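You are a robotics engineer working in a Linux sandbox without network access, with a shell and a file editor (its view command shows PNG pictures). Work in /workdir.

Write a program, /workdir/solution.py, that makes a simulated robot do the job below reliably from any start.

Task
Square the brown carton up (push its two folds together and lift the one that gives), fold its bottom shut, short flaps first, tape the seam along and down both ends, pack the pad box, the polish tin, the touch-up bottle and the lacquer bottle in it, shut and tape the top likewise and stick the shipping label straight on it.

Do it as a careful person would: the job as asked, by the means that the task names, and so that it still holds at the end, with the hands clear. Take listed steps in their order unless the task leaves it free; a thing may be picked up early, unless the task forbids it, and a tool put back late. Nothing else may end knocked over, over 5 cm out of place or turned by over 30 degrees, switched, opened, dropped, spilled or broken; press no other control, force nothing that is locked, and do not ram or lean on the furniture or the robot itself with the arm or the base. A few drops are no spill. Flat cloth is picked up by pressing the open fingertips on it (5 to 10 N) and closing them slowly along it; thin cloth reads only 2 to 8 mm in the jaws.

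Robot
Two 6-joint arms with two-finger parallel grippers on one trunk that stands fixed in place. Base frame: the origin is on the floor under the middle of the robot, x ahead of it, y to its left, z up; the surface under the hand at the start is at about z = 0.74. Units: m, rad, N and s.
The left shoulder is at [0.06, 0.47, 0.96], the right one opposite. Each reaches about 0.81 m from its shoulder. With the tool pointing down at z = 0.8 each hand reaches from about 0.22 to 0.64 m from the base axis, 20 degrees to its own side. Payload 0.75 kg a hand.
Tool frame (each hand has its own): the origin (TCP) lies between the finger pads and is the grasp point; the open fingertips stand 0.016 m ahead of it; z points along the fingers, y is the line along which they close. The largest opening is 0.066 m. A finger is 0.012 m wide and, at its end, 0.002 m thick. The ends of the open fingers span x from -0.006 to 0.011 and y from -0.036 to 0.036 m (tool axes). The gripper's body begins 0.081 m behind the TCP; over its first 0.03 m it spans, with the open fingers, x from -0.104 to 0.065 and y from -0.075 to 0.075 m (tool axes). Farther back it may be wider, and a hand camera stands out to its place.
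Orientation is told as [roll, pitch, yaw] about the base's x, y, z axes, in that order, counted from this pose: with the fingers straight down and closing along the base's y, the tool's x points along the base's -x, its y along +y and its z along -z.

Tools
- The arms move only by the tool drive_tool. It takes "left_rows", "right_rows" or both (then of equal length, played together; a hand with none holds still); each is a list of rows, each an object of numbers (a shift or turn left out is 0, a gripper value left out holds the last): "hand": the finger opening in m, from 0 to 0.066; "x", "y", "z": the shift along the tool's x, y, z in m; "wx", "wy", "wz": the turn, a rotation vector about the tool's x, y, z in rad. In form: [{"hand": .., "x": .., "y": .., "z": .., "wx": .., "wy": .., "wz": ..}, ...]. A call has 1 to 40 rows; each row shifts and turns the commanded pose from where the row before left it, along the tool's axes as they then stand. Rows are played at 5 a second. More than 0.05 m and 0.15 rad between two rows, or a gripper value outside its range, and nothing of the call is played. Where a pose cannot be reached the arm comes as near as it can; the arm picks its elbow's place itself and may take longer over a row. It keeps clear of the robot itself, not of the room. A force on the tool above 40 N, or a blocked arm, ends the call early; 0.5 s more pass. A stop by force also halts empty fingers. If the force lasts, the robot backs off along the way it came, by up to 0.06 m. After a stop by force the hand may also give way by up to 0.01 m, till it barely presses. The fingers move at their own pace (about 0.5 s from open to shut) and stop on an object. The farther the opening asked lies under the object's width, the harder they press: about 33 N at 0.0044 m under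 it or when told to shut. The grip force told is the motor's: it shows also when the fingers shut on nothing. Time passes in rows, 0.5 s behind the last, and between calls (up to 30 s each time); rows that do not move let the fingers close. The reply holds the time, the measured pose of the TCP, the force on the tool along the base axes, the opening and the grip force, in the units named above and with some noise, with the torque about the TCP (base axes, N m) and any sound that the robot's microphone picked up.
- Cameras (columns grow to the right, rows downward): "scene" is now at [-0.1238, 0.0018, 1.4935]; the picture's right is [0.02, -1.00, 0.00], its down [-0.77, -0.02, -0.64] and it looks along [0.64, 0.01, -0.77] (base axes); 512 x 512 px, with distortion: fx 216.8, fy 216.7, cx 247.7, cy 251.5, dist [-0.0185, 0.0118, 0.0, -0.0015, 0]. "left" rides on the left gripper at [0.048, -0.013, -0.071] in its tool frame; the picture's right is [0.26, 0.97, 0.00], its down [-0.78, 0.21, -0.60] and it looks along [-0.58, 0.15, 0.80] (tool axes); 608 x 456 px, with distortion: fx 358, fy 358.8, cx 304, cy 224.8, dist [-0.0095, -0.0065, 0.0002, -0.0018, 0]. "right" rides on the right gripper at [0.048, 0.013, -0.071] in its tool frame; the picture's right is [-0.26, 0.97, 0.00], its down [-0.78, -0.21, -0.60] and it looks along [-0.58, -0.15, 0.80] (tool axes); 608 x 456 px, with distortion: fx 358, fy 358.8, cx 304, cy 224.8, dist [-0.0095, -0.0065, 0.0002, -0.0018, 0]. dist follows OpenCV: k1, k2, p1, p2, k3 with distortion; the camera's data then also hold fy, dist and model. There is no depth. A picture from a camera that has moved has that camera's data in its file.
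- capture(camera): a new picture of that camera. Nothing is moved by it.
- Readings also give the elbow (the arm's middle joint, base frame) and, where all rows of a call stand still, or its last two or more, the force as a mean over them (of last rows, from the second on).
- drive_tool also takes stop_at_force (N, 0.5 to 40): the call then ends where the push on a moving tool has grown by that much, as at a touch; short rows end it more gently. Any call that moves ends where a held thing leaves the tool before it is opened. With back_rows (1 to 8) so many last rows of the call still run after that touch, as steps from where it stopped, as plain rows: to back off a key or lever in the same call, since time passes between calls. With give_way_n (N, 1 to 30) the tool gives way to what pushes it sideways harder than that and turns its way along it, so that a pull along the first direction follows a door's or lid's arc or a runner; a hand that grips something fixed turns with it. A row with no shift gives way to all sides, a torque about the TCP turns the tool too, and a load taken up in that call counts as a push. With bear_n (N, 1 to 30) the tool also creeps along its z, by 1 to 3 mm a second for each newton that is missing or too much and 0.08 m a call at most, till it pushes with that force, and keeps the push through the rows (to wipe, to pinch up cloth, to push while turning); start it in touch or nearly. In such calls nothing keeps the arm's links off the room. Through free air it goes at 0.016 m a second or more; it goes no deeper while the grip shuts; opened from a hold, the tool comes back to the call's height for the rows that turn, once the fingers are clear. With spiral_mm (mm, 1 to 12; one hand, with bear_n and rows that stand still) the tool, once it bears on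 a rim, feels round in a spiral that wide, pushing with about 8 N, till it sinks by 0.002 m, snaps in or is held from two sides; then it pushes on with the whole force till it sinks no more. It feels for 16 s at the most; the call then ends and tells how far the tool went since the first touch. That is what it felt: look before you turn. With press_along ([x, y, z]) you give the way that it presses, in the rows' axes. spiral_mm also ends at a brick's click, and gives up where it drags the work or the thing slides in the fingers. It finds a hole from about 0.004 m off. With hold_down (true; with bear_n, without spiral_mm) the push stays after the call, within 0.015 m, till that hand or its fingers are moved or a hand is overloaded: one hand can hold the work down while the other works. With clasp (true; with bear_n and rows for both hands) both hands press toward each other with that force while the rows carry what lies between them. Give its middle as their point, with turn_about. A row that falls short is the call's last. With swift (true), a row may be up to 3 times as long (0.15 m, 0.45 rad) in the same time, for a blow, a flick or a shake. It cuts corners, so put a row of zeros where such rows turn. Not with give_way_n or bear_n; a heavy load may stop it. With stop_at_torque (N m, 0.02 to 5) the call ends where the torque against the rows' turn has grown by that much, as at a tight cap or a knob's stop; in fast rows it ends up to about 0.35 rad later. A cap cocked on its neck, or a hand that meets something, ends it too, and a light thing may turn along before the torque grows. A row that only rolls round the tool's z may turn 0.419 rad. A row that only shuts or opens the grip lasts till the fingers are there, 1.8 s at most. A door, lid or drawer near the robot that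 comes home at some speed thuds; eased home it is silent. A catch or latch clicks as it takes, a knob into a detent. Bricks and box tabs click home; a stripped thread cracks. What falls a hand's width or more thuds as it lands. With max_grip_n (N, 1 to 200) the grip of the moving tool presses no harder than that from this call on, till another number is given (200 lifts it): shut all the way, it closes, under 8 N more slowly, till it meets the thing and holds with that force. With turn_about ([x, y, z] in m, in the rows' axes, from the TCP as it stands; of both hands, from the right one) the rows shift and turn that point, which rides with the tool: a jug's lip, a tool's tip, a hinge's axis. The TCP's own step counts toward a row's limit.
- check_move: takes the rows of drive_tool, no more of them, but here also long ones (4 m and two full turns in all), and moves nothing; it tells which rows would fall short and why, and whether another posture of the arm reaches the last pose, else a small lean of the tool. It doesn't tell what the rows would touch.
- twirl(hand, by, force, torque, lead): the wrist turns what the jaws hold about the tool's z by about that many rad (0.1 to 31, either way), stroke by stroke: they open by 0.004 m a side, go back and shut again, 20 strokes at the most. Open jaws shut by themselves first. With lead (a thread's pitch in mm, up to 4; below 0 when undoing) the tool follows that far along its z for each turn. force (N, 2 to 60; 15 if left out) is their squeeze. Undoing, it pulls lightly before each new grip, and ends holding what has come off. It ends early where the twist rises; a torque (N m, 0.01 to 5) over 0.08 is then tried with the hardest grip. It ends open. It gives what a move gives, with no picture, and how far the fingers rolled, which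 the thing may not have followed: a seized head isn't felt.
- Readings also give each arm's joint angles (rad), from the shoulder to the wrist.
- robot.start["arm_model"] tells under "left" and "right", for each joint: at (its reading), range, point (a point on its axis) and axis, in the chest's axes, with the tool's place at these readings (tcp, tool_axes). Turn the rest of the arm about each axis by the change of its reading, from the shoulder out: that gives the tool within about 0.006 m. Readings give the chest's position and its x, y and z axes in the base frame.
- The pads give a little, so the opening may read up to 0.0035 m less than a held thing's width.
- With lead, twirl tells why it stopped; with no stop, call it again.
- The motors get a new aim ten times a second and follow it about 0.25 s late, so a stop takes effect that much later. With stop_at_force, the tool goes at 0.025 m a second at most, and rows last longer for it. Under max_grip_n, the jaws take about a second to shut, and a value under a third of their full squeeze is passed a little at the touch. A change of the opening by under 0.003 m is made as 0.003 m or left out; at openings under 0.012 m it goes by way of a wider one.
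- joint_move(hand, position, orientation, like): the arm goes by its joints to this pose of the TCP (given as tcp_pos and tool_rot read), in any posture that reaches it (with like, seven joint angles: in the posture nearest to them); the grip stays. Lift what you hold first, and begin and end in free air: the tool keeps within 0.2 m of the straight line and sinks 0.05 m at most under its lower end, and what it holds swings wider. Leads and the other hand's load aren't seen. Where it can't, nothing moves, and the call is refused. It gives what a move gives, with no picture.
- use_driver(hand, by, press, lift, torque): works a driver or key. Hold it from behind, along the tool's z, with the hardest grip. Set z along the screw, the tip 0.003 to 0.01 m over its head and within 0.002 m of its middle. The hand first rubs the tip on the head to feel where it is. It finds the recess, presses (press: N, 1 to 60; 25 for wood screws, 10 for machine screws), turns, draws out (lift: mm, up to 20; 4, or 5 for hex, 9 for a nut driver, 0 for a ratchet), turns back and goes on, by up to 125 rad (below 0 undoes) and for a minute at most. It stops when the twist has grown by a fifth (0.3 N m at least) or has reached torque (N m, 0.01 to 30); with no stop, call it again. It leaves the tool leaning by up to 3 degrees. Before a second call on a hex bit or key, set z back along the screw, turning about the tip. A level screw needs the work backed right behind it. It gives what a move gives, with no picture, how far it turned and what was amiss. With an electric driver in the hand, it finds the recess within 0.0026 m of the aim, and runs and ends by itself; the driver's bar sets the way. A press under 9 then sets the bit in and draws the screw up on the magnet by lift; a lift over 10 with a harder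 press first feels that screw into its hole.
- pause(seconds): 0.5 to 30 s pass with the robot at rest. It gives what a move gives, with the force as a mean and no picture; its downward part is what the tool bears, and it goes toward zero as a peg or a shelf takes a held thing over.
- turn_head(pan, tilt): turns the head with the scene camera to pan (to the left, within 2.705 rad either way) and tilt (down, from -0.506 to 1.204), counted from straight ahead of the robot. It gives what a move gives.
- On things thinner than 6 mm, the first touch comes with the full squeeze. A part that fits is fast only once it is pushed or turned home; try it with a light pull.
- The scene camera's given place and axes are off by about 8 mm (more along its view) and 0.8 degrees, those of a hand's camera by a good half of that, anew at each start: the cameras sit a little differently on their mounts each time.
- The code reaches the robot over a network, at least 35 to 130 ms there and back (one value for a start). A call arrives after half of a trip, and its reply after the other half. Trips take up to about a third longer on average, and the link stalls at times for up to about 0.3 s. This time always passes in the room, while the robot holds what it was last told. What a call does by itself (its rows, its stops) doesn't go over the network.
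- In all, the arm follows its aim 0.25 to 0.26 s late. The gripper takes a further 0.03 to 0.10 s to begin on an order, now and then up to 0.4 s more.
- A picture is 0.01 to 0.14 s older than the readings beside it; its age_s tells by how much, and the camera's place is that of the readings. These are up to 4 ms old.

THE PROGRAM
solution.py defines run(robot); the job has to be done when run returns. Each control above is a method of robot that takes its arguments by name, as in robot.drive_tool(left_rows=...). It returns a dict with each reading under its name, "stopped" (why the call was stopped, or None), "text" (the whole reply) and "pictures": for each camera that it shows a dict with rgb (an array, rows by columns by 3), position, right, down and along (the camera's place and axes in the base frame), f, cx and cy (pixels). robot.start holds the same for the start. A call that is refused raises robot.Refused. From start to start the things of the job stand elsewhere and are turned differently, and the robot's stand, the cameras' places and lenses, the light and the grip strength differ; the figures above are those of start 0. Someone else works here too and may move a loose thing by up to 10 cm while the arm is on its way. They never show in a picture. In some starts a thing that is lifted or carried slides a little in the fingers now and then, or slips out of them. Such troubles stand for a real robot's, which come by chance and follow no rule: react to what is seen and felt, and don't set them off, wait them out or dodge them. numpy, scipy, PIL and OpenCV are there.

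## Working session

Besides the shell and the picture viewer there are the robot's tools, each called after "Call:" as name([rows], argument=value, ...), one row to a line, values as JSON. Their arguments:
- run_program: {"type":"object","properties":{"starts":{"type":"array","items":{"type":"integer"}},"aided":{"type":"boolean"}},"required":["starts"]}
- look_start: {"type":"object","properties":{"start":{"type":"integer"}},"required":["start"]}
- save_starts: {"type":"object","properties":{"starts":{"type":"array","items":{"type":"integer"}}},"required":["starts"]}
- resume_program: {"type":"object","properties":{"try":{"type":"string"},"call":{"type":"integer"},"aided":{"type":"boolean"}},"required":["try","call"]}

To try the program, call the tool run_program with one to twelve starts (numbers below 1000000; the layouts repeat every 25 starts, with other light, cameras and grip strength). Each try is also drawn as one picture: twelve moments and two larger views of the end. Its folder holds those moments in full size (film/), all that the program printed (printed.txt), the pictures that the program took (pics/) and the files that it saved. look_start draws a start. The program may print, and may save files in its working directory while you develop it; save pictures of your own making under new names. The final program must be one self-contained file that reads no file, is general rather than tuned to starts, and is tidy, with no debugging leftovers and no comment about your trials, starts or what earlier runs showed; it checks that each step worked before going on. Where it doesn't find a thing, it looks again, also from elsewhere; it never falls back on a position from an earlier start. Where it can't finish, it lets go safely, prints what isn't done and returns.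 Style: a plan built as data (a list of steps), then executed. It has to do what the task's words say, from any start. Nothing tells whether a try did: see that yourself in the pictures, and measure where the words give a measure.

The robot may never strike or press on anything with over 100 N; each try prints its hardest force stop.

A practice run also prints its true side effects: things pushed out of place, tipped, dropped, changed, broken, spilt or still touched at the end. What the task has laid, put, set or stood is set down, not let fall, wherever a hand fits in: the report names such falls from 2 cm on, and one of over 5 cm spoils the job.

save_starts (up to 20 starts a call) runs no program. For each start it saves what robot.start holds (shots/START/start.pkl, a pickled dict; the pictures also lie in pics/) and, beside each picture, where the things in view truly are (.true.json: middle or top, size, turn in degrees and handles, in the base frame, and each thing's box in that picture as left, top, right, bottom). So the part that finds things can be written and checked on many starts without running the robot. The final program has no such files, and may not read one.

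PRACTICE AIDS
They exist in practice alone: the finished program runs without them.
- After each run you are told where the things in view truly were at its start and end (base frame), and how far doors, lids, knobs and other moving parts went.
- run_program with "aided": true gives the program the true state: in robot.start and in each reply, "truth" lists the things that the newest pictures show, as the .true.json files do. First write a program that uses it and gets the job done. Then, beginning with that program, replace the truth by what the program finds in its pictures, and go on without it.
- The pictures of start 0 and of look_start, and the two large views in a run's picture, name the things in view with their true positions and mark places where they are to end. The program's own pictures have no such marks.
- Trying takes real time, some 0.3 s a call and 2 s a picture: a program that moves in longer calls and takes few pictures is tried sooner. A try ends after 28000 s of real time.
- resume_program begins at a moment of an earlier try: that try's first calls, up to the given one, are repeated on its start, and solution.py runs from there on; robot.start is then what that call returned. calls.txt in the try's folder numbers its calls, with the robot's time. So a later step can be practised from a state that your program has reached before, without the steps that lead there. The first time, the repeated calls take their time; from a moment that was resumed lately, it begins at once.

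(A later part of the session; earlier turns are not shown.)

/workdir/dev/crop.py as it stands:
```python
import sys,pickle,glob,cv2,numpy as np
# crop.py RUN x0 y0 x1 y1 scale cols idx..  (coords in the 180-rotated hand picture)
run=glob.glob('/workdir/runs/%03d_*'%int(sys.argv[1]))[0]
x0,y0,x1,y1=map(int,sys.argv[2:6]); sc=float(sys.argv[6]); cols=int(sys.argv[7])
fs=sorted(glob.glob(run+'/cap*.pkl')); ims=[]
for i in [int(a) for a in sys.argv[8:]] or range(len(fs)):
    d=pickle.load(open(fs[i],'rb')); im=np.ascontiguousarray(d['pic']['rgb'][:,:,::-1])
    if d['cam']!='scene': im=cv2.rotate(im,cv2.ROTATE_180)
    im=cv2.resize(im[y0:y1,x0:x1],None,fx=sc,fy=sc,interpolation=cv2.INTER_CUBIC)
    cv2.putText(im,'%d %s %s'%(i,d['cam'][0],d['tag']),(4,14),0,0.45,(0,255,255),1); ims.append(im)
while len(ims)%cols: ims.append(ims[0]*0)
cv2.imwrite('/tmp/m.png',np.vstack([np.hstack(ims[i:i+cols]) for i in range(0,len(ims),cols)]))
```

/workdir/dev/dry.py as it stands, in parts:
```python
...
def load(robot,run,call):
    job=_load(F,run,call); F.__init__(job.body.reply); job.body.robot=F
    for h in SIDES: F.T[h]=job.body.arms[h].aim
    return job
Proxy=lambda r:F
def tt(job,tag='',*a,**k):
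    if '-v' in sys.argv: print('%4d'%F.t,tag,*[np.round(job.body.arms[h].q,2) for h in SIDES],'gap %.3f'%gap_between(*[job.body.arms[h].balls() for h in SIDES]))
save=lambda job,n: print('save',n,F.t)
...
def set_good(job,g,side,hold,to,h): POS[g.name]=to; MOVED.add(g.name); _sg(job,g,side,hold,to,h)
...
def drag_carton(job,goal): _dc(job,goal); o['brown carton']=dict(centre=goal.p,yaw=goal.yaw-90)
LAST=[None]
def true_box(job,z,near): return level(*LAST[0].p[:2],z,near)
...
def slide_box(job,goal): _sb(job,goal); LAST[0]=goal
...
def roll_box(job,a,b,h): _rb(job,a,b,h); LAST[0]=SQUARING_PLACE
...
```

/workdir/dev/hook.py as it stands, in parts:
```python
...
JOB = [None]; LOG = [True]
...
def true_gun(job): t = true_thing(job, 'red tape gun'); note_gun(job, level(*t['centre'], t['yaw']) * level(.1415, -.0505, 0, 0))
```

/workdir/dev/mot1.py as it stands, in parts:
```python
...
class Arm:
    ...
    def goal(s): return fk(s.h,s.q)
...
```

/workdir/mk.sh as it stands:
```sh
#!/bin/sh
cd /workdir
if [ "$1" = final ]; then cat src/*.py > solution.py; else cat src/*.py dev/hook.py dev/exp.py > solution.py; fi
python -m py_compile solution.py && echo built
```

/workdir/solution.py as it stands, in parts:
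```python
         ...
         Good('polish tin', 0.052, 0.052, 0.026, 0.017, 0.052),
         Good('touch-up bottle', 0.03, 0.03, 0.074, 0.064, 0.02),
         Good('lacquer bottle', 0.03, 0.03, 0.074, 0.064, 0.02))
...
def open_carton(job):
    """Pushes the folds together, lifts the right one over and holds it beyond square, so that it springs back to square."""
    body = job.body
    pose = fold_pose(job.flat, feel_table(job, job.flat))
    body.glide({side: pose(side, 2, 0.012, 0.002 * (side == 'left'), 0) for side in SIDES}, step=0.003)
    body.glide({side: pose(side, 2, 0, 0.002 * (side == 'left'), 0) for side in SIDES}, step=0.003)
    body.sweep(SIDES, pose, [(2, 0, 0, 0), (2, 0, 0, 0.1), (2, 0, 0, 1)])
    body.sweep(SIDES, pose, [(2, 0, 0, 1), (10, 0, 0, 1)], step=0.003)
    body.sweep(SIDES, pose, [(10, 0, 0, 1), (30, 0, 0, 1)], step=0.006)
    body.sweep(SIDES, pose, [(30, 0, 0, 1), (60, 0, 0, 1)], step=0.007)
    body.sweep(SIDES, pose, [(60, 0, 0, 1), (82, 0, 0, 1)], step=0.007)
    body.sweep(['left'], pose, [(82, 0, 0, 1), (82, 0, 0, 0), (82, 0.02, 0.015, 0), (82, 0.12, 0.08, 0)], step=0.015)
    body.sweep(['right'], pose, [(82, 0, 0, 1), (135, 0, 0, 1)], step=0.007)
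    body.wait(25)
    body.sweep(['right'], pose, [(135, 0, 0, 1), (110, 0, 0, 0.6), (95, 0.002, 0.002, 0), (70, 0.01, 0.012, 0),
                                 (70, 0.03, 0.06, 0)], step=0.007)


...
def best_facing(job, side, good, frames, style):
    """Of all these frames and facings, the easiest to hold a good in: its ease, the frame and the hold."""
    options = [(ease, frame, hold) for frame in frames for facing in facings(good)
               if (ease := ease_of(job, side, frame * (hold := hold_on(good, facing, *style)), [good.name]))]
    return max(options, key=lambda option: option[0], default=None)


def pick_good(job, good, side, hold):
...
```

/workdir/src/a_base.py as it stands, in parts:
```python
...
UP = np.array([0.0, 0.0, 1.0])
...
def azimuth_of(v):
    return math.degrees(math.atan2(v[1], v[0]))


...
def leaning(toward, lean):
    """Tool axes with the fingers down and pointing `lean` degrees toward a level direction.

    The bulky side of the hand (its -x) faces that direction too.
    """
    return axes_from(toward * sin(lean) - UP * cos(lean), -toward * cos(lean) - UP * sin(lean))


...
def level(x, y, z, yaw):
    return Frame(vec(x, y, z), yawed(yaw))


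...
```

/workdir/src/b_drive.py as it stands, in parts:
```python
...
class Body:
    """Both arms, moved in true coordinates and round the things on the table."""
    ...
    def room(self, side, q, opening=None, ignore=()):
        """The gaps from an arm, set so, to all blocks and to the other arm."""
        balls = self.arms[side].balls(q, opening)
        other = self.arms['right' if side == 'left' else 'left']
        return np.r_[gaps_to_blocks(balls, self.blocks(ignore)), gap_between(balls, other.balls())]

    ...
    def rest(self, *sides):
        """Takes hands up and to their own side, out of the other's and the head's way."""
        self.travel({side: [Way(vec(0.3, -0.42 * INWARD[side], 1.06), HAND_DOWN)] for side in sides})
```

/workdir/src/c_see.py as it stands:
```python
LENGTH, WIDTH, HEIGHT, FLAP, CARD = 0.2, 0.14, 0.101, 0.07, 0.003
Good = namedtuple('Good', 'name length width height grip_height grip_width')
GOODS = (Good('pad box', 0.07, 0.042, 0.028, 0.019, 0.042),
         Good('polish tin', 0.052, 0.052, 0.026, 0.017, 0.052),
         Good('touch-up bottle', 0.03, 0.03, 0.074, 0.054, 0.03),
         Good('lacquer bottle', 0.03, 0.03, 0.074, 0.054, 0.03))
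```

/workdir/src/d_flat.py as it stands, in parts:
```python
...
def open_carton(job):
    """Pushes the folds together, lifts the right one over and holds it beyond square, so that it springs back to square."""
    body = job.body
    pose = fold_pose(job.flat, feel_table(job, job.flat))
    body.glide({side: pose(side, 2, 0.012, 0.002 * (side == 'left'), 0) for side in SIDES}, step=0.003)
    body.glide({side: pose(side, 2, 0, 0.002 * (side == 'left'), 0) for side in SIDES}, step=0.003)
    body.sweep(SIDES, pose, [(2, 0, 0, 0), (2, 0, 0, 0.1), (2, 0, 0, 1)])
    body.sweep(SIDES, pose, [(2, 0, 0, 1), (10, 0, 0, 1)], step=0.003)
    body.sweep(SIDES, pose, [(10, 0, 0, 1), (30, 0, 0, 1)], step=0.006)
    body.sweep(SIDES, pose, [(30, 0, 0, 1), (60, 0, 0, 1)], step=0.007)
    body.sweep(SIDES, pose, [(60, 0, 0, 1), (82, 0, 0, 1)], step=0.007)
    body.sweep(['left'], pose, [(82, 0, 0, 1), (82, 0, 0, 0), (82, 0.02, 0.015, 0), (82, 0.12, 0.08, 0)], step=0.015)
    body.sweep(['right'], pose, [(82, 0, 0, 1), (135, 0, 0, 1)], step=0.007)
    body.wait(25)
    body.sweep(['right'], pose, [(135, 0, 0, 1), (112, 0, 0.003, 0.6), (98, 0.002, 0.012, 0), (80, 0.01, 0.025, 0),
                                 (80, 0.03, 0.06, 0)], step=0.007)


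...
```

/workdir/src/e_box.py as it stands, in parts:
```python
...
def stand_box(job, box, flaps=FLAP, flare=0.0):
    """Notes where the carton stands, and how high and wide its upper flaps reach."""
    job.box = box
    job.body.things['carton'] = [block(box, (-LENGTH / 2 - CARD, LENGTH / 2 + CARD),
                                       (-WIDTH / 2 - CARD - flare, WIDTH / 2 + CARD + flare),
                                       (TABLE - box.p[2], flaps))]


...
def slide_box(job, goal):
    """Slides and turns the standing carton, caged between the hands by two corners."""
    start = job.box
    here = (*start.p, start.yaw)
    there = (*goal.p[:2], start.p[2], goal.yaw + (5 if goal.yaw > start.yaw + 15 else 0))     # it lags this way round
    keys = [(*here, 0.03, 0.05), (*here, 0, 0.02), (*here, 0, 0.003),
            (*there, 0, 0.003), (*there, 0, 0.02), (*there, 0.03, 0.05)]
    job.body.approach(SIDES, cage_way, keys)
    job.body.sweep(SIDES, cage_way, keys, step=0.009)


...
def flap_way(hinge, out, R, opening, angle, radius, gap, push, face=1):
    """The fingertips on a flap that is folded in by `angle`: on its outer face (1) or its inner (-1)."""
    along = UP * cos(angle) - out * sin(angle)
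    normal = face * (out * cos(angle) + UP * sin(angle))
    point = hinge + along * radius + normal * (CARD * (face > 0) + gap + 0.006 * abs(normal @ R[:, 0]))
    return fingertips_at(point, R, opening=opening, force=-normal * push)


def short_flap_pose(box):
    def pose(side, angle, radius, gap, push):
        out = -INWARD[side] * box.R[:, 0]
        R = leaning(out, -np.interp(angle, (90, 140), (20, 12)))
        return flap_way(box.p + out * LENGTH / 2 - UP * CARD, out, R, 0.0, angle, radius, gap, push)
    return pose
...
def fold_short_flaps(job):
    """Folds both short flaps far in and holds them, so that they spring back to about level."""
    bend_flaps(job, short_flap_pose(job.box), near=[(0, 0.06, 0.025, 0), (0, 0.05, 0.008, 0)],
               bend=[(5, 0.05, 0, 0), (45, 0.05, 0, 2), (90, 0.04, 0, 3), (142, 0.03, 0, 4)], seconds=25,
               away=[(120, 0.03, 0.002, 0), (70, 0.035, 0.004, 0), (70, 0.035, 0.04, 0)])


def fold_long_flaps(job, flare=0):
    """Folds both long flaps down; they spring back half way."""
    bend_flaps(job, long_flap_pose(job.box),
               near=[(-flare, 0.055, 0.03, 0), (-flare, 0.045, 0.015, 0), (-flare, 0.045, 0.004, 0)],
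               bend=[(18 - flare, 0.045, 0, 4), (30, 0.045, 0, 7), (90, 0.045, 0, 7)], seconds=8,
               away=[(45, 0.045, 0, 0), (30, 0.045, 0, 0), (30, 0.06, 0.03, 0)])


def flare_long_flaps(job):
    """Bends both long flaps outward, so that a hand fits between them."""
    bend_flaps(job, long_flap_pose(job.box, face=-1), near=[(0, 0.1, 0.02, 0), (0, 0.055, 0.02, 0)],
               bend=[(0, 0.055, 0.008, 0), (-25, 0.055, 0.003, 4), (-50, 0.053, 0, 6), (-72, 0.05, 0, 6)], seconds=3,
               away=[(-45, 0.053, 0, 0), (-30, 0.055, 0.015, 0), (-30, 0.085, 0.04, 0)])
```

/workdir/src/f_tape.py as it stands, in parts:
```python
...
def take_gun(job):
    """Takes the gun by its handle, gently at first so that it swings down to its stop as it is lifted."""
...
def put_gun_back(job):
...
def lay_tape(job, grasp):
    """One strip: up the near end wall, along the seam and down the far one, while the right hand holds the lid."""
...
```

View /tmp/m.png

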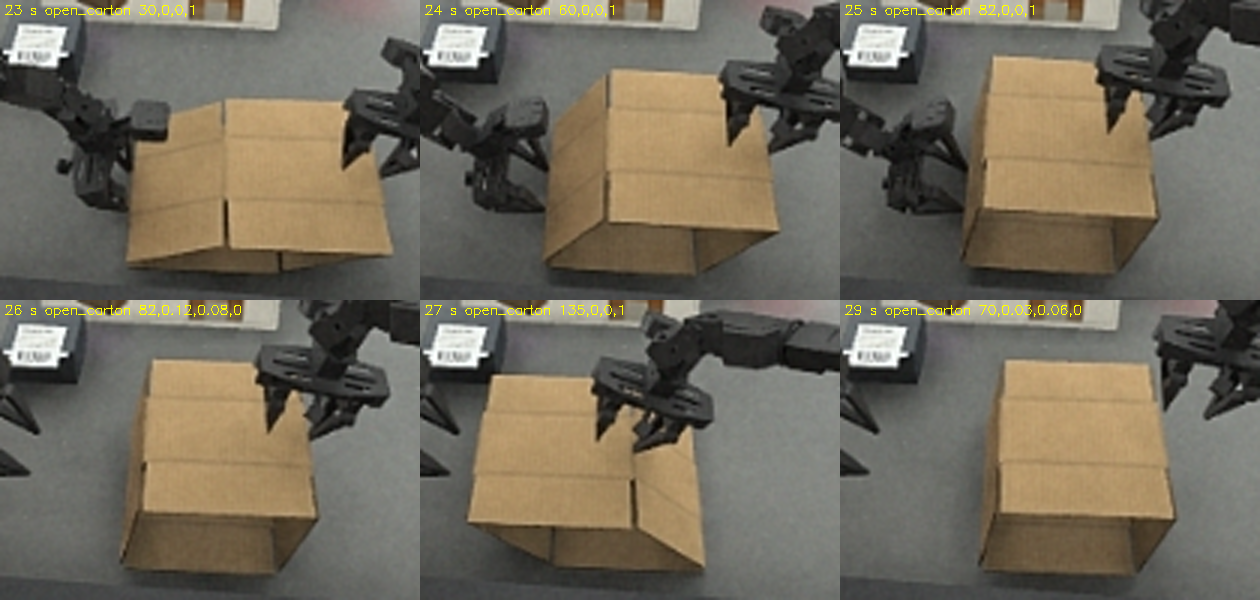

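```bash
cd /workdir; python - <<'E'
s=open('src/d_flat.py').read()
s=s.replace("""[(135, 0, 0, 1), (110, 0, 0, 0.6), (95, 0.002, 0.002, 0), (70, 0.01, 0.012, 0),
                                 (70, 0.03, 0.06, 0)]""","""[(135, 0, 0, 1), (112, 0, 0.003, 0.6), (98, 0.002, 0.012, 0), (80, 0.01, 0.025, 0),
                                 (80, 0.03, 0.06, 0)]""")
open('src/d_flat.py','w').write(s)
s=open('src/c_see.py').read()
s=s.replace("0.074, 0.064, 0.02)","0.074, 0.054, 0.03)")
open('src/c_see.py','w').write(s)
E
cat > dev/exp.py <<'E'
class J: pass
PACK = {'pad box': ((0.038, 0, 0), (15, -0.02)), 'polish tin': ((-0.036, 0, 0), (-5,)), 'touch-up bottle': ((-0.004, 0.043, 90), (15,)), 'lacquer bottle': ((-0.004, -0.043, -90), (5,))}
def see(job, z, near, **k):
    tt(job, 'see'); stand_box(job, true_box(job, z, near), **k); print('box', job.box.p, job.box.yaw)
def close(job, z, flare=0):
    fold_short_flaps(job); see(job, z, 41, flare=0.05 * (flare > 0)); save(job, 'short')
    fold_long_flaps(job, flare); see(job, z, 41, flaps=0.05); save(job, 'long')
    job.body.rest('right'); g = take_gun(job); job.cur = ['red_tape_gun']; lay_tape(job, g); print(job.body.sounds); job.body.rest('right'); put_gun_back(job); see(job, z, 41, flaps=0.005); true_gun(job); job.cur = (); save(job, 'taped')
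def run(robot):
    job = load(robot, 59, 122); JOB[0] = job; b = job.body
    see(job, .9115, 90); slide_box(job, level(.345, .025, .9115, 41)); see(job, .9115, 41); save(job, 'site')
    close(job, .9115)
    slide_box(job, level(.36, -.04, .9115, 90)); see(job, .9115, 90, flaps=0.005)
    roll_box(job, (*job.box.p[:2], 0.843, job.box.yaw, 180), (0.36, -0.04, 0.8115, 90, 0), 0.882); see(job, .8425, 90); save(job, 'flipped')
    slide_box(job, level(.34, .015, .8425, 39)); see(job, .8425, 41); save(job, 'site')
    flare_long_flaps(job); see(job, .8425, 41, flare=0.05); b.rest('left'); save(job, 'flared')
    side = 'right'; box = job.box
    for g in GOODS:
        job.cur = [g.name.replace(' ', '_')]; (s, n, f), style = PACK[g.name]
        _, fr, hold = best_facing(job, side, g, [job.places[g.name]], style)
        pick_good(job, g, side, hold)
        floor = .7475 if g.height < .05 else .745
        to = box * level(s, n, floor - box.p[2], f - azimuth_of(-hold.R[:, 0])); print('to', to.p, to.yaw)
        set_good(job, g, side, hold, to, 0.14); tt(job, 'in', job.cur, cam=side); save(job, g.name)
    job.cur = (); see(job, .8425, 41, flare=0.05)
    close(job, .8425, 42)
E
python dev/dry.py -v | cut -c1-150 | grep -v "^box\|^held\|see " | tail -75
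```

```text
Traceback (most recent call last):
  File "/workdir/dev/dry.py", line 26, in <module>
    run(None); print(F.t)
    ~~~^^^^^^
  File "<string>", line 10, in run
  File "/workdir/dev/dry.py", line 6, in load
    job=_load(F,run,call); F.__init__(job.body.reply); job.body.robot=F
  File "/workdir/dev/hook.py", line 52, in load
    job.body.robot = Proxy(robot, call); return job
                     ~~~~~^^^^^^^^^^^^^
TypeError: <lambda>() takes 1 positional argument but 2 were given
```

```bash
cd /workdir; sed -i 's/^Proxy=lambda r:F/Proxy=lambda *r:F/; s/^LAST=\[None\]/LAST=[SQUARING_PLACE]/' dev/dry.py; python dev/dry.py -v | cut -c1-150 | grep -v "^box\|^held\|see " | tail -75
```

```text
  59 bend_flaps wait  [0.77 0.66 1.12 0.21 1.39 1.45] [ 1.13  0.43  1.51 -0.1   1.01 -2.68] gap 0.050
  62 bend_flaps 70,0.035,0.04,0  [0.7  0.65 0.92 0.35 1.62 1.43] [ 1.17  0.26  1.55 -0.18  1.02 -2.62] gap 0.093
save short 62.8
  73 bend_flaps 0,0.045,0.004,0  [ 1.11 -0.06  2.17 -0.61  0.32  0.77] [ 0.63  0.73  0.96  0.78  1.55 -1.71] gap 0.154
  79 bend_flaps 90,0.045,0,7  [ 1.07  0.17  2.02 -0.71  0.24  0.85] [ 0.73  0.75  1.05  0.8   1.4  -1.72] gap 0.042
  87 bend_flaps wait  [ 1.07  0.17  2.02 -0.71  0.24  0.85] [ 0.73  0.75  1.05  0.8   1.4  -1.72] gap 0.042
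  91 bend_flaps 30,0.06,0.03,0  [ 1.11 -0.07  2.08 -0.47  0.39  0.62] [ 0.65  0.71  0.91  0.78  1.58 -1.65] gap 0.132
save long 91.59999999999998
 110 take_gun wait  [ 0.38  0.31  2.35 -0.22  0.33 -2.52] [ 0.21 -0.38  1.95  0.    1.57  0.21] gap 0.678
 115 take_gun wait  [ 0.38 -0.12  2.19 -0.09  0.92 -2.67] [ 0.21 -0.38  1.95  0.    1.57  0.21] gap 0.634
 128 lay_tape -0.13,-0.055,92,0,0  [ 1.41  0.43  1.14 -0.42  1.04  0.66] [ 0.21 -0.38  1.95  0.    1.57  0.21] gap 0.226
 138 lay_tape 0.06,0,0,20  [ 1.41  0.43  1.14 -0.42  1.04  0.66] [ 0.94  0.7   1.02  0.28  0.96 -0.58] gap 0.032
 145 lay_tape -0.08,0.012,92,1,-8  [ 1.32  0.35  1.04 -0.33  1.17  0.49] [ 0.94  0.7   1.02  0.28  0.96 -0.58] gap 0.022
 150 lay_tape -0.03,-0.16,0.05,0  [ 1.32  0.35  1.04 -0.33  1.17  0.49] [ 0.63  0.29  1.53  0.44  0.98 -0.97] gap 0.089
 163 lay_tape 0.088,0.012,38,1,-8  [ 0.27  0.47  1.21  1.08  1.34 -0.45] [ 0.63  0.29  1.53  0.44  0.98 -0.97] gap 0.140
 168 lay_tape -0.05,0,0,15  [ 0.27  0.47  1.21  1.08  1.34 -0.45] [ 1.    0.33  1.65  0.31  0.7  -0.6 ] gap 0.081
 174 lay_tape 0.115,-0.058,35,-5,-2  [ 0.21  0.61  1.25  1.14  1.34 -0.62] [ 1.    0.33  1.65  0.31  0.7  -0.6 ] gap 0.122
 178 lay_tape 0.115,-0.055,58,-5,0  [ 0.41  0.34  1.4   0.82  1.07 -0.54] [ 1.    0.33  1.65  0.31  0.7  -0.6 ] gap 0.088
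 181 lay_tape 0.135,0.03,58,0,0  [ 0.37  0.37  1.07  0.75  1.31 -0.34] [ 1.    0.33  1.65  0.31  0.7  -0.6 ] gap 0.084
 186 lay_tape -0.03,-0.16,0.05,0  [ 0.37  0.37  1.07  0.75  1.31 -0.34] [ 0.63  0.29  1.53  0.44  0.98 -0.97] gap 0.138
[]
save taped 205.20000000000002
 217 slide_box 0.36,-0.04,0.911,95,0.03,0.05  [ 1.25  0.07  2.05 -0.6   0.56  0.99] [ 0.45  0.77  0.93  0.56  1.7  -1.99] gap 0.241
 227 roll_box 0.36,-0.04,0.882,90,180,0,5  [0.57 0.59 2.07 2.03 1.19 0.44] [0.36 0.53 2.21 1.85 1.3  0.38] gap 0.208
 235 roll_box 0.36,-0.04,0.882,90,0,0,5  [ 0.57  0.58  2.07  2.02  1.19 -2.7 ] [ 0.36  0.53  2.21  1.85  1.3  -2.75] gap 0.208
 240 roll_box 0.36,-0.04,0.842,90,0,0.035,0  [ 0.48  0.68  2.11  1.98  1.28 -2.82] [ 0.25  0.65  2.22  1.78  1.37 -2.88] gap 0.278
save flipped 240.4
 260 slide_box 0.34,0.015,0.843,39,0.03,0.05  [ 0.52  0.33  1.96  0.84  0.78 -1.76] [ 0.76  0.17  2.21  0.98  0.47 -1.54] gap 0.241
save site 260.00000000000006
 266 bend_flaps 0,0.055,0.02,0  [ 1.1   0.19  2.   -0.47  0.33  0.64] [ 0.73  0.71  1.14  0.68  1.35 -1.73] gap 0.047
 273 bend_flaps -72,0.05,0,6  [ 1.12  0.14  2.13 -0.26  0.46  0.48] [ 0.67  0.72  1.15  0.46  1.32 -1.75] gap 0.125
 276 bend_flaps wait  [ 1.12  0.14  2.13 -0.26  0.46  0.48] [ 0.67  0.72  1.15  0.46  1.32 -1.75] gap 0.125
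 280 bend_flaps -30,0.085,0.04,0  [ 1.11  0.07  1.96 -0.26  0.56  0.43] [ 0.7   0.66  1.04  0.58  1.47 -1.65] gap 0.075
save flared 284.20000000000005
 297 pick_good wait  [ 0.21 -0.38  1.95 -0.    1.57  0.21] [-0.07  0.39  2.2   0.    0.3  -0.01] gap 0.779
to [0.3687 0.0399 0.7475] 41.0
 315 in [ 0.21 -0.38  1.95 -0.    1.57  0.21] [ 1.07  0.66  1.08 -0.1   1.16  0.38] gap 0.278
save pad box 315.09999999999997
 329 pick_good wait  [ 0.21 -0.38  1.95 -0.    1.57  0.21] [-0.38  0.63  1.68 -0.    0.92 -0.01] gap 0.821
to [ 0.3128 -0.0086  0.7475] 26.0
 349 in [ 0.21 -0.38  1.95 -0.    1.57  0.21] [1.06 0.73 0.93 0.03 1.56 0.34] gap 0.291
save polish tin 349.19999999999993
 362 pick_good wait  [ 0.21 -0.38  1.95 -0.    1.57  0.21] [-0.78  0.28  2.19 -0.04  0.41  0.09] gap 0.835
to [0.3088 0.0448 0.745 ] 86.0
 383 in [ 0.21 -0.38  1.95 -0.    1.57  0.21] [ 1.03  0.78  0.76  0.25  1.53 -1.25] gap 0.237
save touch-up bottle 383.0999999999999
 397 pick_good wait  [ 0.21 -0.38  1.95 -0.    1.57  0.21] [-0.44  0.17  2.36  0.    0.53 -0.  ] gap 0.809
to [ 0.3652 -0.0201  0.745 ] 116.00000000000004
 415 in [ 0.21 -0.38  1.95 -0.    1.57  0.21] [ 1.01  0.75  0.78 -0.08  1.63  1.86] gap 0.307
save lacquer bottle 415.1999999999999
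 426 bend_flaps 0,0.05,0.008,0  [0.66 0.72 1.04 0.34 1.46 1.33] [ 1.21  0.22  1.87 -0.24  0.76 -2.5 ] gap 0.162
 435 bend_flaps 142,0.03,0,4  [0.79 0.75 1.19 0.22 1.23 1.43] [ 1.14  0.5   1.65 -0.12  0.81 -2.65] gap 0.050
 460 bend_flaps wait  [0.79 0.75 1.19 0.22 1.23 1.43] [ 1.14  0.5   1.65 -0.12  0.81 -2.65] gap 0.050
 463 bend_flaps 70,0.035,0.04,0  [0.72 0.69 1.08 0.35 1.43 1.38] [ 1.17  0.3   1.73 -0.21  0.8  -2.56] gap 0.093
save short 463.59999999999985
 470 bend_flaps -42,0.045,0.004,0  [ 1.17  0.1   2.36  1.26 -0.23 -1.02] [ 0.57  0.79  1.15  0.79  1.41 -1.94] gap 0.212
 479 bend_flaps 90,0.045,0,7  [ 1.1   0.34  2.05  1.45 -0.17 -1.27] [ 0.73  0.8   1.2   0.83  1.27 -1.87] gap 0.042
 487 bend_flaps wait  [ 1.1   0.34  2.05  1.45 -0.17 -1.27] [ 0.73  0.8   1.2   0.83  1.27 -1.87] gap 0.042
 490 bend_flaps 30,0.06,0.03,0  [ 1.13  0.08  2.17  2.13 -0.23 -1.94] [ 0.64  0.72  1.13  0.79  1.43 -1.82] gap 0.132
save long 490.9999999999999
 509 take_gun wait  [ 0.38  0.31  2.35 -0.22  0.33 -2.52] [ 0.21 -0.38  1.95  0.    1.57  0.21] gap 0.678
 515 take_gun wait  [ 0.38 -0.12  2.19 -0.09  0.92 -2.67] [ 0.21 -0.38  1.95  0.    1.57  0.21] gap 0.634
 526 lay_tape -0.13,-0.055,92,0,0  [ 1.42  0.49  1.28 -0.48  0.87  0.78] [ 0.21 -0.38  1.95  0.    1.57  0.21] gap 0.220
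 535 lay_tape 0.06,0,0,20  [ 1.42  0.49  1.28 -0.48  0.87  0.78] [ 0.94  0.73  1.2   0.34  0.76 -0.66] gap 0.019
 542 lay_tape -0.08,0.012,92,1,-8  [ 1.33  0.36  1.25 -0.38  0.97  0.59] [ 0.94  0.73  1.2   0.34  0.76 -0.66] gap 0.022
 547 lay_tape -0.03,-0.16,0.05,0  [ 1.33  0.36  1.25 -0.38  0.97  0.59] [ 0.62  0.34  1.7   0.53  0.79 -1.12] gap 0.089
 560 lay_tape 0.088,0.012,38,1,-8  [ 0.3   0.51  1.37  1.13  1.23 -0.63] [ 0.62  0.34  1.7   0.53  0.79 -1.12] gap 0.140
 566 lay_tape -0.05,0,0,15  [ 0.3   0.51  1.37  1.13  1.23 -0.63] [ 1.    0.41  1.78  0.43  0.5  -0.75] gap 0.081
 572 lay_tape 0.115,-0.058,35,-5,-2  [ 0.23  0.7   1.34  1.2   1.25 -0.78] [ 1.    0.41  1.78  0.43  0.5  -0.75] gap 0.122
 575 lay_tape 0.115,-0.055,58,-5,0  [ 0.43  0.4   1.54  0.92  0.92 -0.71] [ 1.    0.41  1.78  0.43  0.5  -0.75] gap 0.088
 579 lay_tape 0.135,0.03,58,0,0  [ 0.39  0.36  1.31  0.8   1.13 -0.5 ] [ 1.    0.41  1.78  0.43  0.5  -0.75] gap 0.084
 583 lay_tape -0.03,-0.16,0.05,0  [ 0.39  0.36  1.31  0.8   1.13 -0.5 ] [ 0.62  0.34  1.7   0.53  0.79 -1.12] gap 0.138
[]
save taped 603.5999999999997
603.5999999999997
```

```bash
cd /workdir; ./mk.sh
```

```text
built
```

Call:
resume_program(try="059_start1", call=122, aided=true)

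```text
start 1: the program crashed; ended at 310 s after 24 calls; force stops 0; side effects: parcel back bottom is still touched; parcel front bottom is still touched; picture: runs/060_start1/film.png
truly, at the start (base frame, m): brown carton middle [0.363, 0.145, 0.742], turned -90.0 degrees; pad box middle [0.604, 0.056, 0.754], turned 46.0 degrees; brown carton inside top [0.318, 0.145, 0.813], turned -90.0 degrees; polish tin middle [0.437, -0.235, 0.753], turned 12.0 degrees; touch-up bottle middle [0.598, -0.302, 0.777], turned -30.0 degrees; lacquer bottle middle [0.612, -0.198, 0.777], turned -174.0 degrees; shipping label middle [0.576, 0.24, 0.815], turned -90.0 degrees; brown carton back wall middle [0.363, 0.005, 0.751], turned to 178.0 degrees (shut 90.0, open 0.0); brown carton back bottom flap middle [0.277, 0.005, 0.751], turned to 0.0 degrees (shut 90.0, open 0.0); brown carton left bottom flap middle [0.28, 0.175, 0.748], turned to 0.0 degrees (shut 90.0, open 0.0); brown carton back top flap middle [0.449, 0.005, 0.751], turned to 0.0 degrees (shut 90.0, open 0.0); brown carton left wall middle [0.363, 0.175, 0.748], turned to 2.0 degrees (shut 90.0, open 0.0); brown carton front bottom flap middle [0.277, 0.145, 0.742], turned to 0.0 degrees (shut 90.0, open 0.0); brown carton left top flap middle [0.445, 0.175, 0.748], turned to 0.0 degrees (shut 90.0, open 0.0); brown carton front top flap middle [0.449, 0.145, 0.742], turned to 0.0 degrees (shut 90.0, open 0.0); red tape gun middle [0.406, 0.384, 0.769], turned 2.0 degrees
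truly, at the end (base frame, m): brown carton middle [0.311, 0.06, 0.862], turned -134.0 degrees; pad box middle [0.459, -0.499, 0.754], turned -4.0 degrees; brown carton inside top [0.363, 0.009, 0.906], turned -134.0 degrees; polish tin middle [0.457, -0.63, 0.753], turned -36.0 degrees; touch-up bottle middle [0.328, -0.739, 0.777], turned -93.0 degrees; lacquer bottle middle [0.332, -0.597, 0.777], turned 140.0 degrees; shipping label middle [0.576, 0.24, 0.815], turned -90.0 degrees; brown carton back bottom flap middle [0.413, -0.039, 0.948], turned to 3.2 degrees (shut 90.0, open 0.0); brown carton front bottom flap middle [0.313, 0.058, 0.948], turned to 3.5 degrees (shut 90.0, open 0.0); brown carton back wall middle [0.414, -0.041, 0.861], turned to 89.9 degrees (shut 90.0, open 0.0); brown carton right bottom flap middle [0.316, -0.038, 0.916], turned to 77.4 degrees (shut 90.0, open 0.0); brown carton left bottom flap middle [0.412, 0.059, 0.924], turned to 64.0 degrees (shut 90.0, open 0.0); brown carton right wall middle [0.292, -0.064, 0.862], turned to 90.1 degrees (shut 90.0, open 0.0); brown carton left wall middle [0.434, 0.082, 0.862], turned to 90.1 degrees (shut 90.0, open 0.0); brown carton front top flap middle [0.311, 0.059, 0.775], turned to 0.9 degrees (shut 90.0, open 0.0); brown carton back top flap middle [0.414, -0.04, 0.775], turned to 0.1 degrees (shut 90.0, open 0.0)
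truly, parts that move: brown carton back wall turns from 90 (shut) to 0 (open) degrees: 178 at the start, 45 to 178 on the way, 89.9 at the end; brown carton back bottom flap turns from 90 (shut) to 0 (open) degrees: 0 at the start, -0.8 to 3.2 on the way, 3.2 at the end; brown carton left bottom flap turns from 90 (shut) to 0 (open) degrees: 0 at the start, 0 to 107.8 on the way, 64 at the end; brown carton back top flap turns from 90 (shut) to 0 (open) degrees: 0 at the start, 0 to 1.1 on the way, 0.1 at the end; brown carton left wall turns from 90 (shut) to 0 (open) degrees: 2 at the start, 2 to 135 on the way, 90.1 at the end; brown carton front bottom flap turns from 90 (shut) to 0 (open) degrees: 0 at the start, -1.6 to 3.5 on the way, 3.5 at the end; brown carton left top flap turns from 90 (shut) to 0 (open) degrees: 0 at the start, 0 to 0 on the way, 0 at the end; brown carton front top flap turns from 90 (shut) to 0 (open) degrees: 0 at the start, -0.2 to 0.9 on the way, 0.9 at the end
short
  T#143 bend_flaps 0,0.045,0.004,0  lb=64 lw=87 rb=77 rw=87 in [0.343, 0.031, 0.906] y-129 c [0.287, 0.076, 0.861] y-129 t90 | miss [-3 -1 -2] [1 0 3]
   > 146 stopped in row 15 (right hand): the arm was blocked (hand on something outside); the commanded pose is now the measured one
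Traceback (most recent call last):
  File "solution.py", line 1085, in run
    close(job, .9115)
    ~~~~~^^^^^^^^^^^^
  File "solution.py", line 1080, in close
    fold_long_flaps(job, flare); see(job, z, 41, flaps=0.05); save(job, 'long')
    ~~~~~~~~~~~~~~~^^^^^^^^^^^^
  File "solution.py", line 775, in fold_long_flaps
    bend_flaps(job, long_flap_pose(job.box),
    ~~~~~~~~~~^^^^^^^^^^^^^^^^^^^^^^^^^^^^^^
  File "solution.py", line 761, in bend_flaps
    body.sweep(SIDES, pose, bend, step=0.004)
    ~~~~~~~~~~^^^^^^^^^^^^^^^^^^^^^^^^^^^^^^^
  File "solution.py", line 1059, in g
    r = f(self, *a, **k)
  File "solution.py", line 440, in sweep
    self.follow({side: [pose(side, *key) for key in between] for side in sides})
    ~~~~~~~~~~~^^^^^^^^^^^^^^^^^^^^^^^^^^^^^^^^^^^^^^^^^^^^^^^^^^^^^^^^^^^^^^^^^
  File "solution.py", line 424, in follow
    self.play(tracks, **options)
    ~~~~~~~~~^^^^^^^^^^^^^^^^^^^
  File "solution.py", line 415, in play
    self.take(self.robot.drive_tool(**{s + '_rows': r[first:first + 40] for s, r in rows.items()}, **options))
    ~~~~~~~~~^^^^^^^^^^^^^^^^^^^^^^^^^^^^^^^^^^^^^^^^^^^^^^^^^^^^^^^^^^^^^^^^^^^^^^^^^^^^^^^^^^^^^^^^^^^^^^^^^
  File "solution.py", line 392, in take
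    raise Stopped(reply['stopped'] or 'a hand fell short')
<run_path>.Stopped: stopped in row 15 (right hand): the arm was blocked (hand on something outside); the commanded pose is now the measured one
```

```bash
cd /workdir; grep "T#\|box" runs/060_start1/printed.txt | cut -c1-190 | head -14; python dev/crop.py 60 190 190 330 310 3 3 2 3 4 5 6 7
```

```text
  T#123 see lw=87 rw=87 in [0.362, -0.038, 0.906] y-88 c [0.291, -0.04, 0.861] y-88 t90 | miss [-1 -1  0] [2 0 0]
box [ 0.3625 -0.041   0.9115] 92.0
  T#127 slide_box 0.345,0.025,0.911,41,0.03,0.05  lw=88 rw=88 in [0.343, 0.022, 0.906] y-133 c [0.29, 0.071, 0.861] y-133 t90 | miss [-2 -1  0] [ 3 -1  1]
  T#128 see lw=88 rw=88 in [0.343, 0.022, 0.906] y-133 c [0.29, 0.071, 0.861] y-133 t90 | miss [-2 -1  0] [ 3 -1  1]
box [0.3415 0.0205 0.9115] 47.0
  T#131 bend_flaps 0,0.05,0.008,0  lw=88 rw=88 in [0.343, 0.022, 0.906] y-133 c [0.29, 0.071, 0.861] y-133 t90 | miss [1 0 1] [ 2 -3  0]
  T#135 bend_flaps 142,0.03,0,4  lb=107 lw=87 rb=128 rw=87 in [0.345, 0.024, 0.906] y-132 c [0.292, 0.072, 0.861] y-132 t90 | miss [-7 -5  8] [1 0 6]
  T#137 bend_flaps wait  fb=-1 lb=107 lw=87 rb=128 rw=87 in [0.345, 0.025, 0.906] y-132 c [0.292, 0.073, 0.861] y-132 t90 | miss [-6 -5  8] [0 0 6]
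  T#139 bend_flaps 70,0.035,0.04,0  lb=64 lw=87 rb=77 rw=87 in [0.345, 0.025, 0.906] y-132 c [0.291, 0.073, 0.861] y-132 t90 | miss [-3  2 -2] [-2  0  1]
  T#140 see lb=64 lw=87 rb=77 rw=87 in [0.345, 0.025, 0.906] y-132 c [0.291, 0.073, 0.861] y-132 t90 | miss [-3  2 -2] [-2  0  1]
box [0.3425 0.0225 0.9115] 48.00000000000001
  T#143 bend_flaps 0,0.045,0.004,0  lb=64 lw=87 rb=77 rw=87 in [0.343, 0.031, 0.906] y-129 c [0.287, 0.076, 0.861] y-129 t90 | miss [-3 -1 -2] [1 0 3]
    bend_flaps(job, long_flap_pose(job.box),
```

View /tmp/m.png

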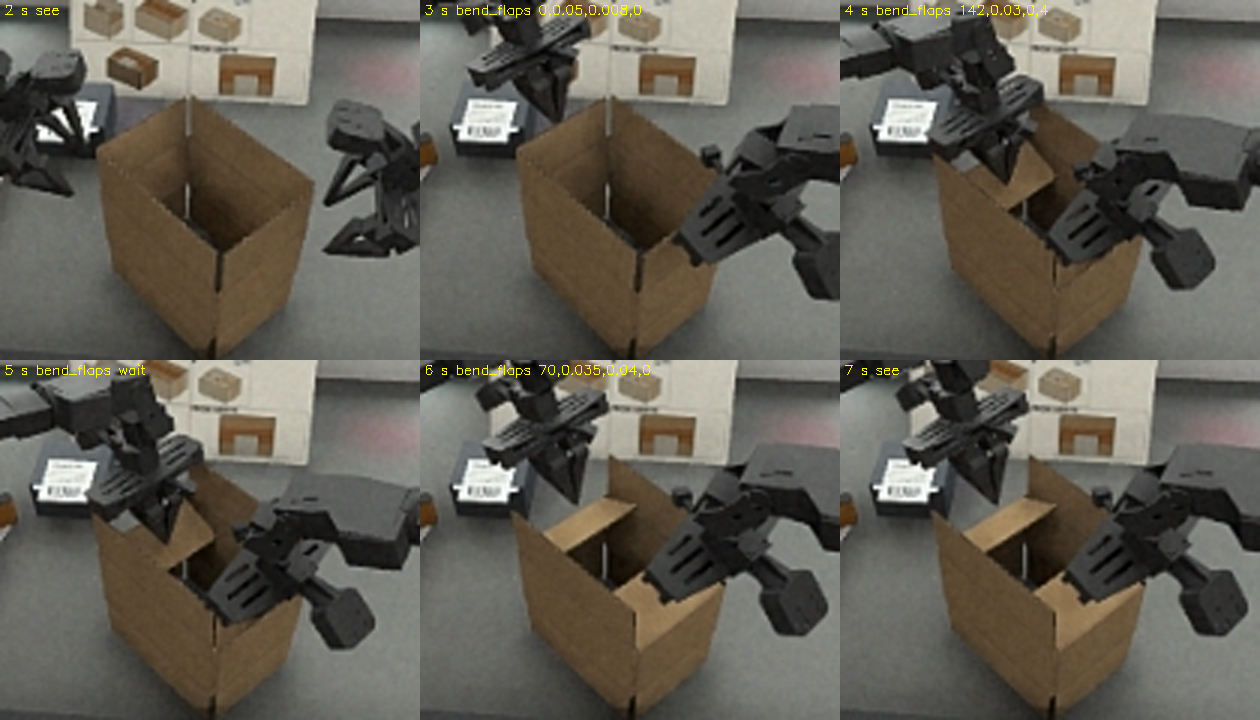

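```bash
cd /workdir; for r in 039 041 051; do echo "#### $r"; awk '/^def run/{f=1} f' runs/${r}_start1/solution.py | cut -c1-300 | head -14;  grep -v "^   >" runs/${r}_start1/printed.txt | cut -c1-150 | head -12; done
```

```text
#### 039
def run(robot):
    b=Bot(robot,DQ1); b.restore('038',71); c=A([.3625,.052,.9115]); ax=azv(90.5)
    b.push(left=[0,0,0],right=[0,0,0],n=2); b.settle('left','right'); b.show('left'); b.show('right'); b.tt('135'); b.wait(15); b.tt('held')
    b.L.trim[:]=0; b.Rt.trim[:]=0
    b.go2([(b.L.p+[0,-0.01,0.03],b.L.R),(b.L.p+[0,0.02,0.12],b.L.R)],[(b.Rt.p+[0,0.01,0.03],b.Rt.R),(b.Rt.p+[0,-0.02,0.12],b.Rt.R)],step=0.015); b.cap('scene'); b.tt('off')
    def both(way): b.play({h:rows(b,h,[long_pose(h,c,ax,*w) for w in way]) for h in SH})
    pre={h:long_pose(h,c+0.06*UP,ax,0,0.05,0.02) for h in SH}
    b.go2([pre['left'][:2]],[pre['right'][:2]]); b.go2([long_pose('left',c,ax,0,0.05,0.02)[:2]],[long_pose('right',c,ax,0,0.05,0.02)[:2]],step=0.02); b.cap('scene'); b.tt('ready')
    both([(0,0.05,0.008)]+[(a,0.05,0,min(a/30,1)) for a in range(0,46,5)]); b.show('left'); b.show('right'); b.cap('scene'); b.tt(45)
    both([(a,np.interp(a,[45,90],[0.05,0.045]),0,1+(a>85)*2) for a in range(50,91,5)]); b.settle('left','right'); b.show('left'); b.show('right'); b.cap('scene'); b.tt(90)
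    b.wait(10); b.tt('held'); b.L.trim[:]=0; b.Rt.trim[:]=0
    both([(a,0.045,g,0) for a,g in ((80,0.002),(70,0.004),(60,0.006),(50,0.008),(45,0.02),(45,0.05))]); b.cap('scene'); b.tt('off')
    b.go2([(b.L.p+[0,0.1,0.06],b.L.R)],[(b.Rt.p+[0,-0.1,0.06],b.Rt.R)])
    pick_gun(b)
 #74 l [0.369 0.131 0.911] e [6.1 4.4 2.5] [-0.4 -0.2  0.8] F [-4. 16.  8.] o 0.0
 #74 r [ 0.372 -0.029  0.91 ] e [ 6.6 -3.   1.6] [ 0.3 -0.4 -0.2] F [ 9.  1. 11.] o 0.0
  T#74 135 lb=129 lw=88 rb=138 rw=88 c [0.291, 0.053, 0.862] y-90 t90
  T#75 held lb=129 lw=88 rb=139 rw=88 c [0.291, 0.053, 0.862] y-90 t90
  T#77 off lb=78 lw=88 rb=84 rw=88 c [0.292, 0.054, 0.861] y-90 t90
  T#80 ready lb=78 lw=88 rb=84 rw=88 c [0.292, 0.054, 0.861] y-90 t90
 #81 l [0.425 0.091 0.974] e [21.3 15.  10.1] [-0.7 -1.9  2.9] F [19. -3.  4.] o 0.0
 #81 r [0.308 0.033 0.968] e [-14.    4.9   3.8] [ 0.3 -0.   1.8] F [-15. -15.   4.] o 0.0
  T#82 45 fb=13 kb=18 lb=78 lw=89 rb=84 rw=89 c [0.305, 0.029, 0.862] y-69 t90
Traceback (most recent call last):
#### 041
def run(robot):
    b=Bot(robot,DQ1); b.restore('040',79); c=A([.3625,.053,.9115]); ax=azv(90.5)
    for A_ in ((130,120,110),(100,95,90),(85,80,75),(70,65,60)):
        b.play({h:rows(b,h,[short_pose(h,c,ax,a,0.03,20,0.002,0) for a in A_]) for h in SH}); b.tt(A_[-1])
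    b.go2([(b.L.p+[0,0.02,0.1],b.L.R)],[(b.Rt.p+[0,-0.02,0.1],b.Rt.R)],step=0.015); b.cap('scene'); b.tt('off'); b.wait(10); b.tt('later')
  T#80 110 lb=100 lw=87 rb=106 rw=87 c [0.288, 0.058, 0.861] y-91 t90
  T#81 90 lb=85 lw=87 rb=88 rw=87 c [0.288, 0.057, 0.861] y-91 t90
  T#82 75 lb=85 lw=87 rb=88 rw=87 c [0.288, 0.057, 0.861] y-91 t90
  T#83 60 lb=85 lw=87 rb=88 rw=87 c [0.288, 0.057, 0.861] y-91 t90
  T#85 off lb=85 lw=87 rb=88 rw=87 c [0.288, 0.057, 0.861] y-91 t90
  T#86 later lb=85 lw=87 rb=88 rw=87 c [0.288, 0.057, 0.861] y-91 t90
#### 051
def run(robot):
    b=Bot(robot,DQ1); b.restore('046',98)
    for h in SH: b.show(h)
    b.cap('scene'); b.tt('start')
    c=A([.345,.02,.9115]); az=30
    cage(b,A([.3215,.08,.893]),90,c-0.0185*UP,az)
    def both(way): b.play({h:rows(b,h,[side_pose(h,c,az,*w) for w in way]) for h in SH})
    b.play({h:swing(b,h,*side_pose(h,c,az,0,0.07,0.05)[:2]) for h in SH})
    both([(0,0.055,0.03),(0,0.045,0.015),(0,0.045,0.006),(0,0.045,0.002)]); b.settle('left','right'); b.cap('scene'); b.tt('touch')
    for a0 in range(0,90,15):
        both([(a,0.045,0,min(7,a*0.4)) for a in np.linspace(a0,a0+15,5)[1:]]); b.show('left'); b.show('right'); b.cap('scene'); b.tt('a%d'%(a0+15))
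    b.wait(8)
    both([(a,0.045,0,np.interp(a,[45,90],[0,7])) for a in np.linspace(90,30,13)[1:]]+[(30,0.055,0.02),(30,0.07,0.05)]); b.cap('scene'); b.tt('rest')
 #98 l [0.321 0.248 0.939] e [ 0.1 -1.6  1. ] [ 0.3 -0.3  0.2] F [ 8. -2. -9.] o 0.0658
 #98 r [ 0.323 -0.089  0.935] e [ 1.8  0.7 -2.7] [-0.1 -0.3  0. ] F [ 8.  5. -9.] o 0.066
  T#99 start lb=85 lw=89 rb=84 rw=89 c [0.25, 0.08, 0.861] y-90 t90
  T#102 caged lb=85 lw=92 rb=83 rw=92 c [0.259, 0.082, 0.861] y-95 t90
 #105 l [0.393 0.114 0.903] e [ 0.7 -0.2 -0. ] [-0.5  0.2  0.2] F [2. 2. 4.] o 0.066
 #105 r [ 0.298 -0.075  0.903] e [ 0.4  0.  -0.3] [-0.1 -0.  -0.4] F [-1. -3. -0.] o 0.066
  T#106 yawed lb=85 lw=92 rb=83 rw=92 c [0.307, 0.081, 0.861] y-151 t90
  T#108 free lb=85 lw=92 rb=83 rw=92 c [0.306, 0.081, 0.861] y-151 t90
  T#113 touch lb=85 lw=92 rb=83 rw=92 c [0.306, 0.081, 0.861] y-151 t90
 #114 l [0.307 0.087 0.966] e [-0.4  2.6 -2.5] [0.2 0.2 0. ] F [-7. 13.  4.] o 0.0658
 #114 r [ 0.385 -0.048  0.968] e [ 2.3 -2.8 -0.9] [ 0.1 -0.4 -0.3] F [ -6. -12.   0.] o 0.066
  T#115 a15 fb=13 kb=11 lb=85 lw=91 rb=83 rw=91 c [0.306, 0.082, 0.861] y-150 t90
```

```bash
cd /workdir; python - <<'E'
s=open('src/e_box.py').read()
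s=s.replace("goal.yaw + (5 if goal.yaw > start.yaw + 15 else 0))     # it lags this way round","goal.yaw + np.clip((goal.yaw - start.yaw) / 2, -5, 5))     # it lags in the cage")
s=s.replace("R = leaning(out, -np.interp(angle, (90, 140), (20, 12)))\n        return flap_way(box.p + out * LENGTH / 2 - UP * CARD, out, R, 0.0,","return flap_way(box.p + out * LENGTH / 2 - UP * CARD, out, leaning(out, -20), 0.0,")
s=s.replace("""near=[(0, 0.06, 0.025, 0), (0, 0.05, 0.008, 0)],
               bend=[(5, 0.05, 0, 0), (45, 0.05, 0, 2), (90, 0.04, 0, 3), (142, 0.03, 0, 4)], seconds=25,
               away=[(120, 0.03, 0.002, 0), (70, 0.035, 0.004, 0), (70, 0.035, 0.04, 0)])""","""near=[(0, 0.06, 0.025, 0), (0, 0.03, 0.008, 0)],
               bend=[(0, 0.03, 0, 0), (45, 0.03, 0, 5), (90, 0.029, 0, 6), (145, 0.027, 0, 6)], seconds=30,
               away=[(120, 0.027, 0.002, 2), (80, 0.03, 0.004, 0), (60, 0.035, 0.02, 0), (0, 0.07, 0.03, 0)])""")
open('src/e_box.py','w').write(s)
s=open('dev/hook.py').read()
s+='''_route = Body.route
def route(self, side, goal, opening):
    names = ['table', 'deck', 'foot', 'foot', 'post'] + [n for n, bs in self.things.items() for _ in bs] + ['arm']
    for w, q in (('start', self.arms[side].q), ('goal', goal)):
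        g = self.room(side, q, opening)
        if g.min() < 0: print('  ! route', side, w, names[g.argmin()], round(g.min(), 3))
    return _route(self, side, goal, opening)
Body.route = route
'''
open('dev/hook.py','w').write(s)
E
sed -i 's/level(.34, .015, .8425, 39)/level(.34, .015, .8425, 41)/' dev/exp.py; python dev/dry.py -v | cut -c1-100 | grep -B1 -A1 "route" | cut -c1-60
```

```text
to [0.3687 0.0399 0.7475] 41.0
  ! route right goal carton -0.047
 319 in [ 0.21 -0.38  1.95 -0.    1.57  0.21] [ 1.07  0.66  
save pad box 319.49999999999994
  ! route right start carton -0.011
 332 pick_good wait  [ 0.21 -0.38  1.95 -0.    1.57  0.21] [
--
to [ 0.3128 -0.0086  0.7475] 26.0
  ! route right goal carton -0.039
 350 in [ 0.21 -0.38  1.95 -0.    1.57  0.21] [1.06 0.73 0.9
save polish tin 350.7999999999999
  ! route right start carton -0.013
 364 pick_good wait  [ 0.21 -0.38  1.95 -0.    1.57  0.21] [
--
to [0.3088 0.0448 0.745 ] 86.0
  ! route right goal carton -0.028
 385 in [ 0.21 -0.38  1.95 -0.    1.57  0.21] [ 1.03  0.78  
--
to [ 0.3652 -0.0201  0.745 ] 116.00000000000004
  ! route right goal carton -0.028
 416 in [ 0.21 -0.38  1.95 -0.    1.57  0.21] [ 1.01  0.75  
```

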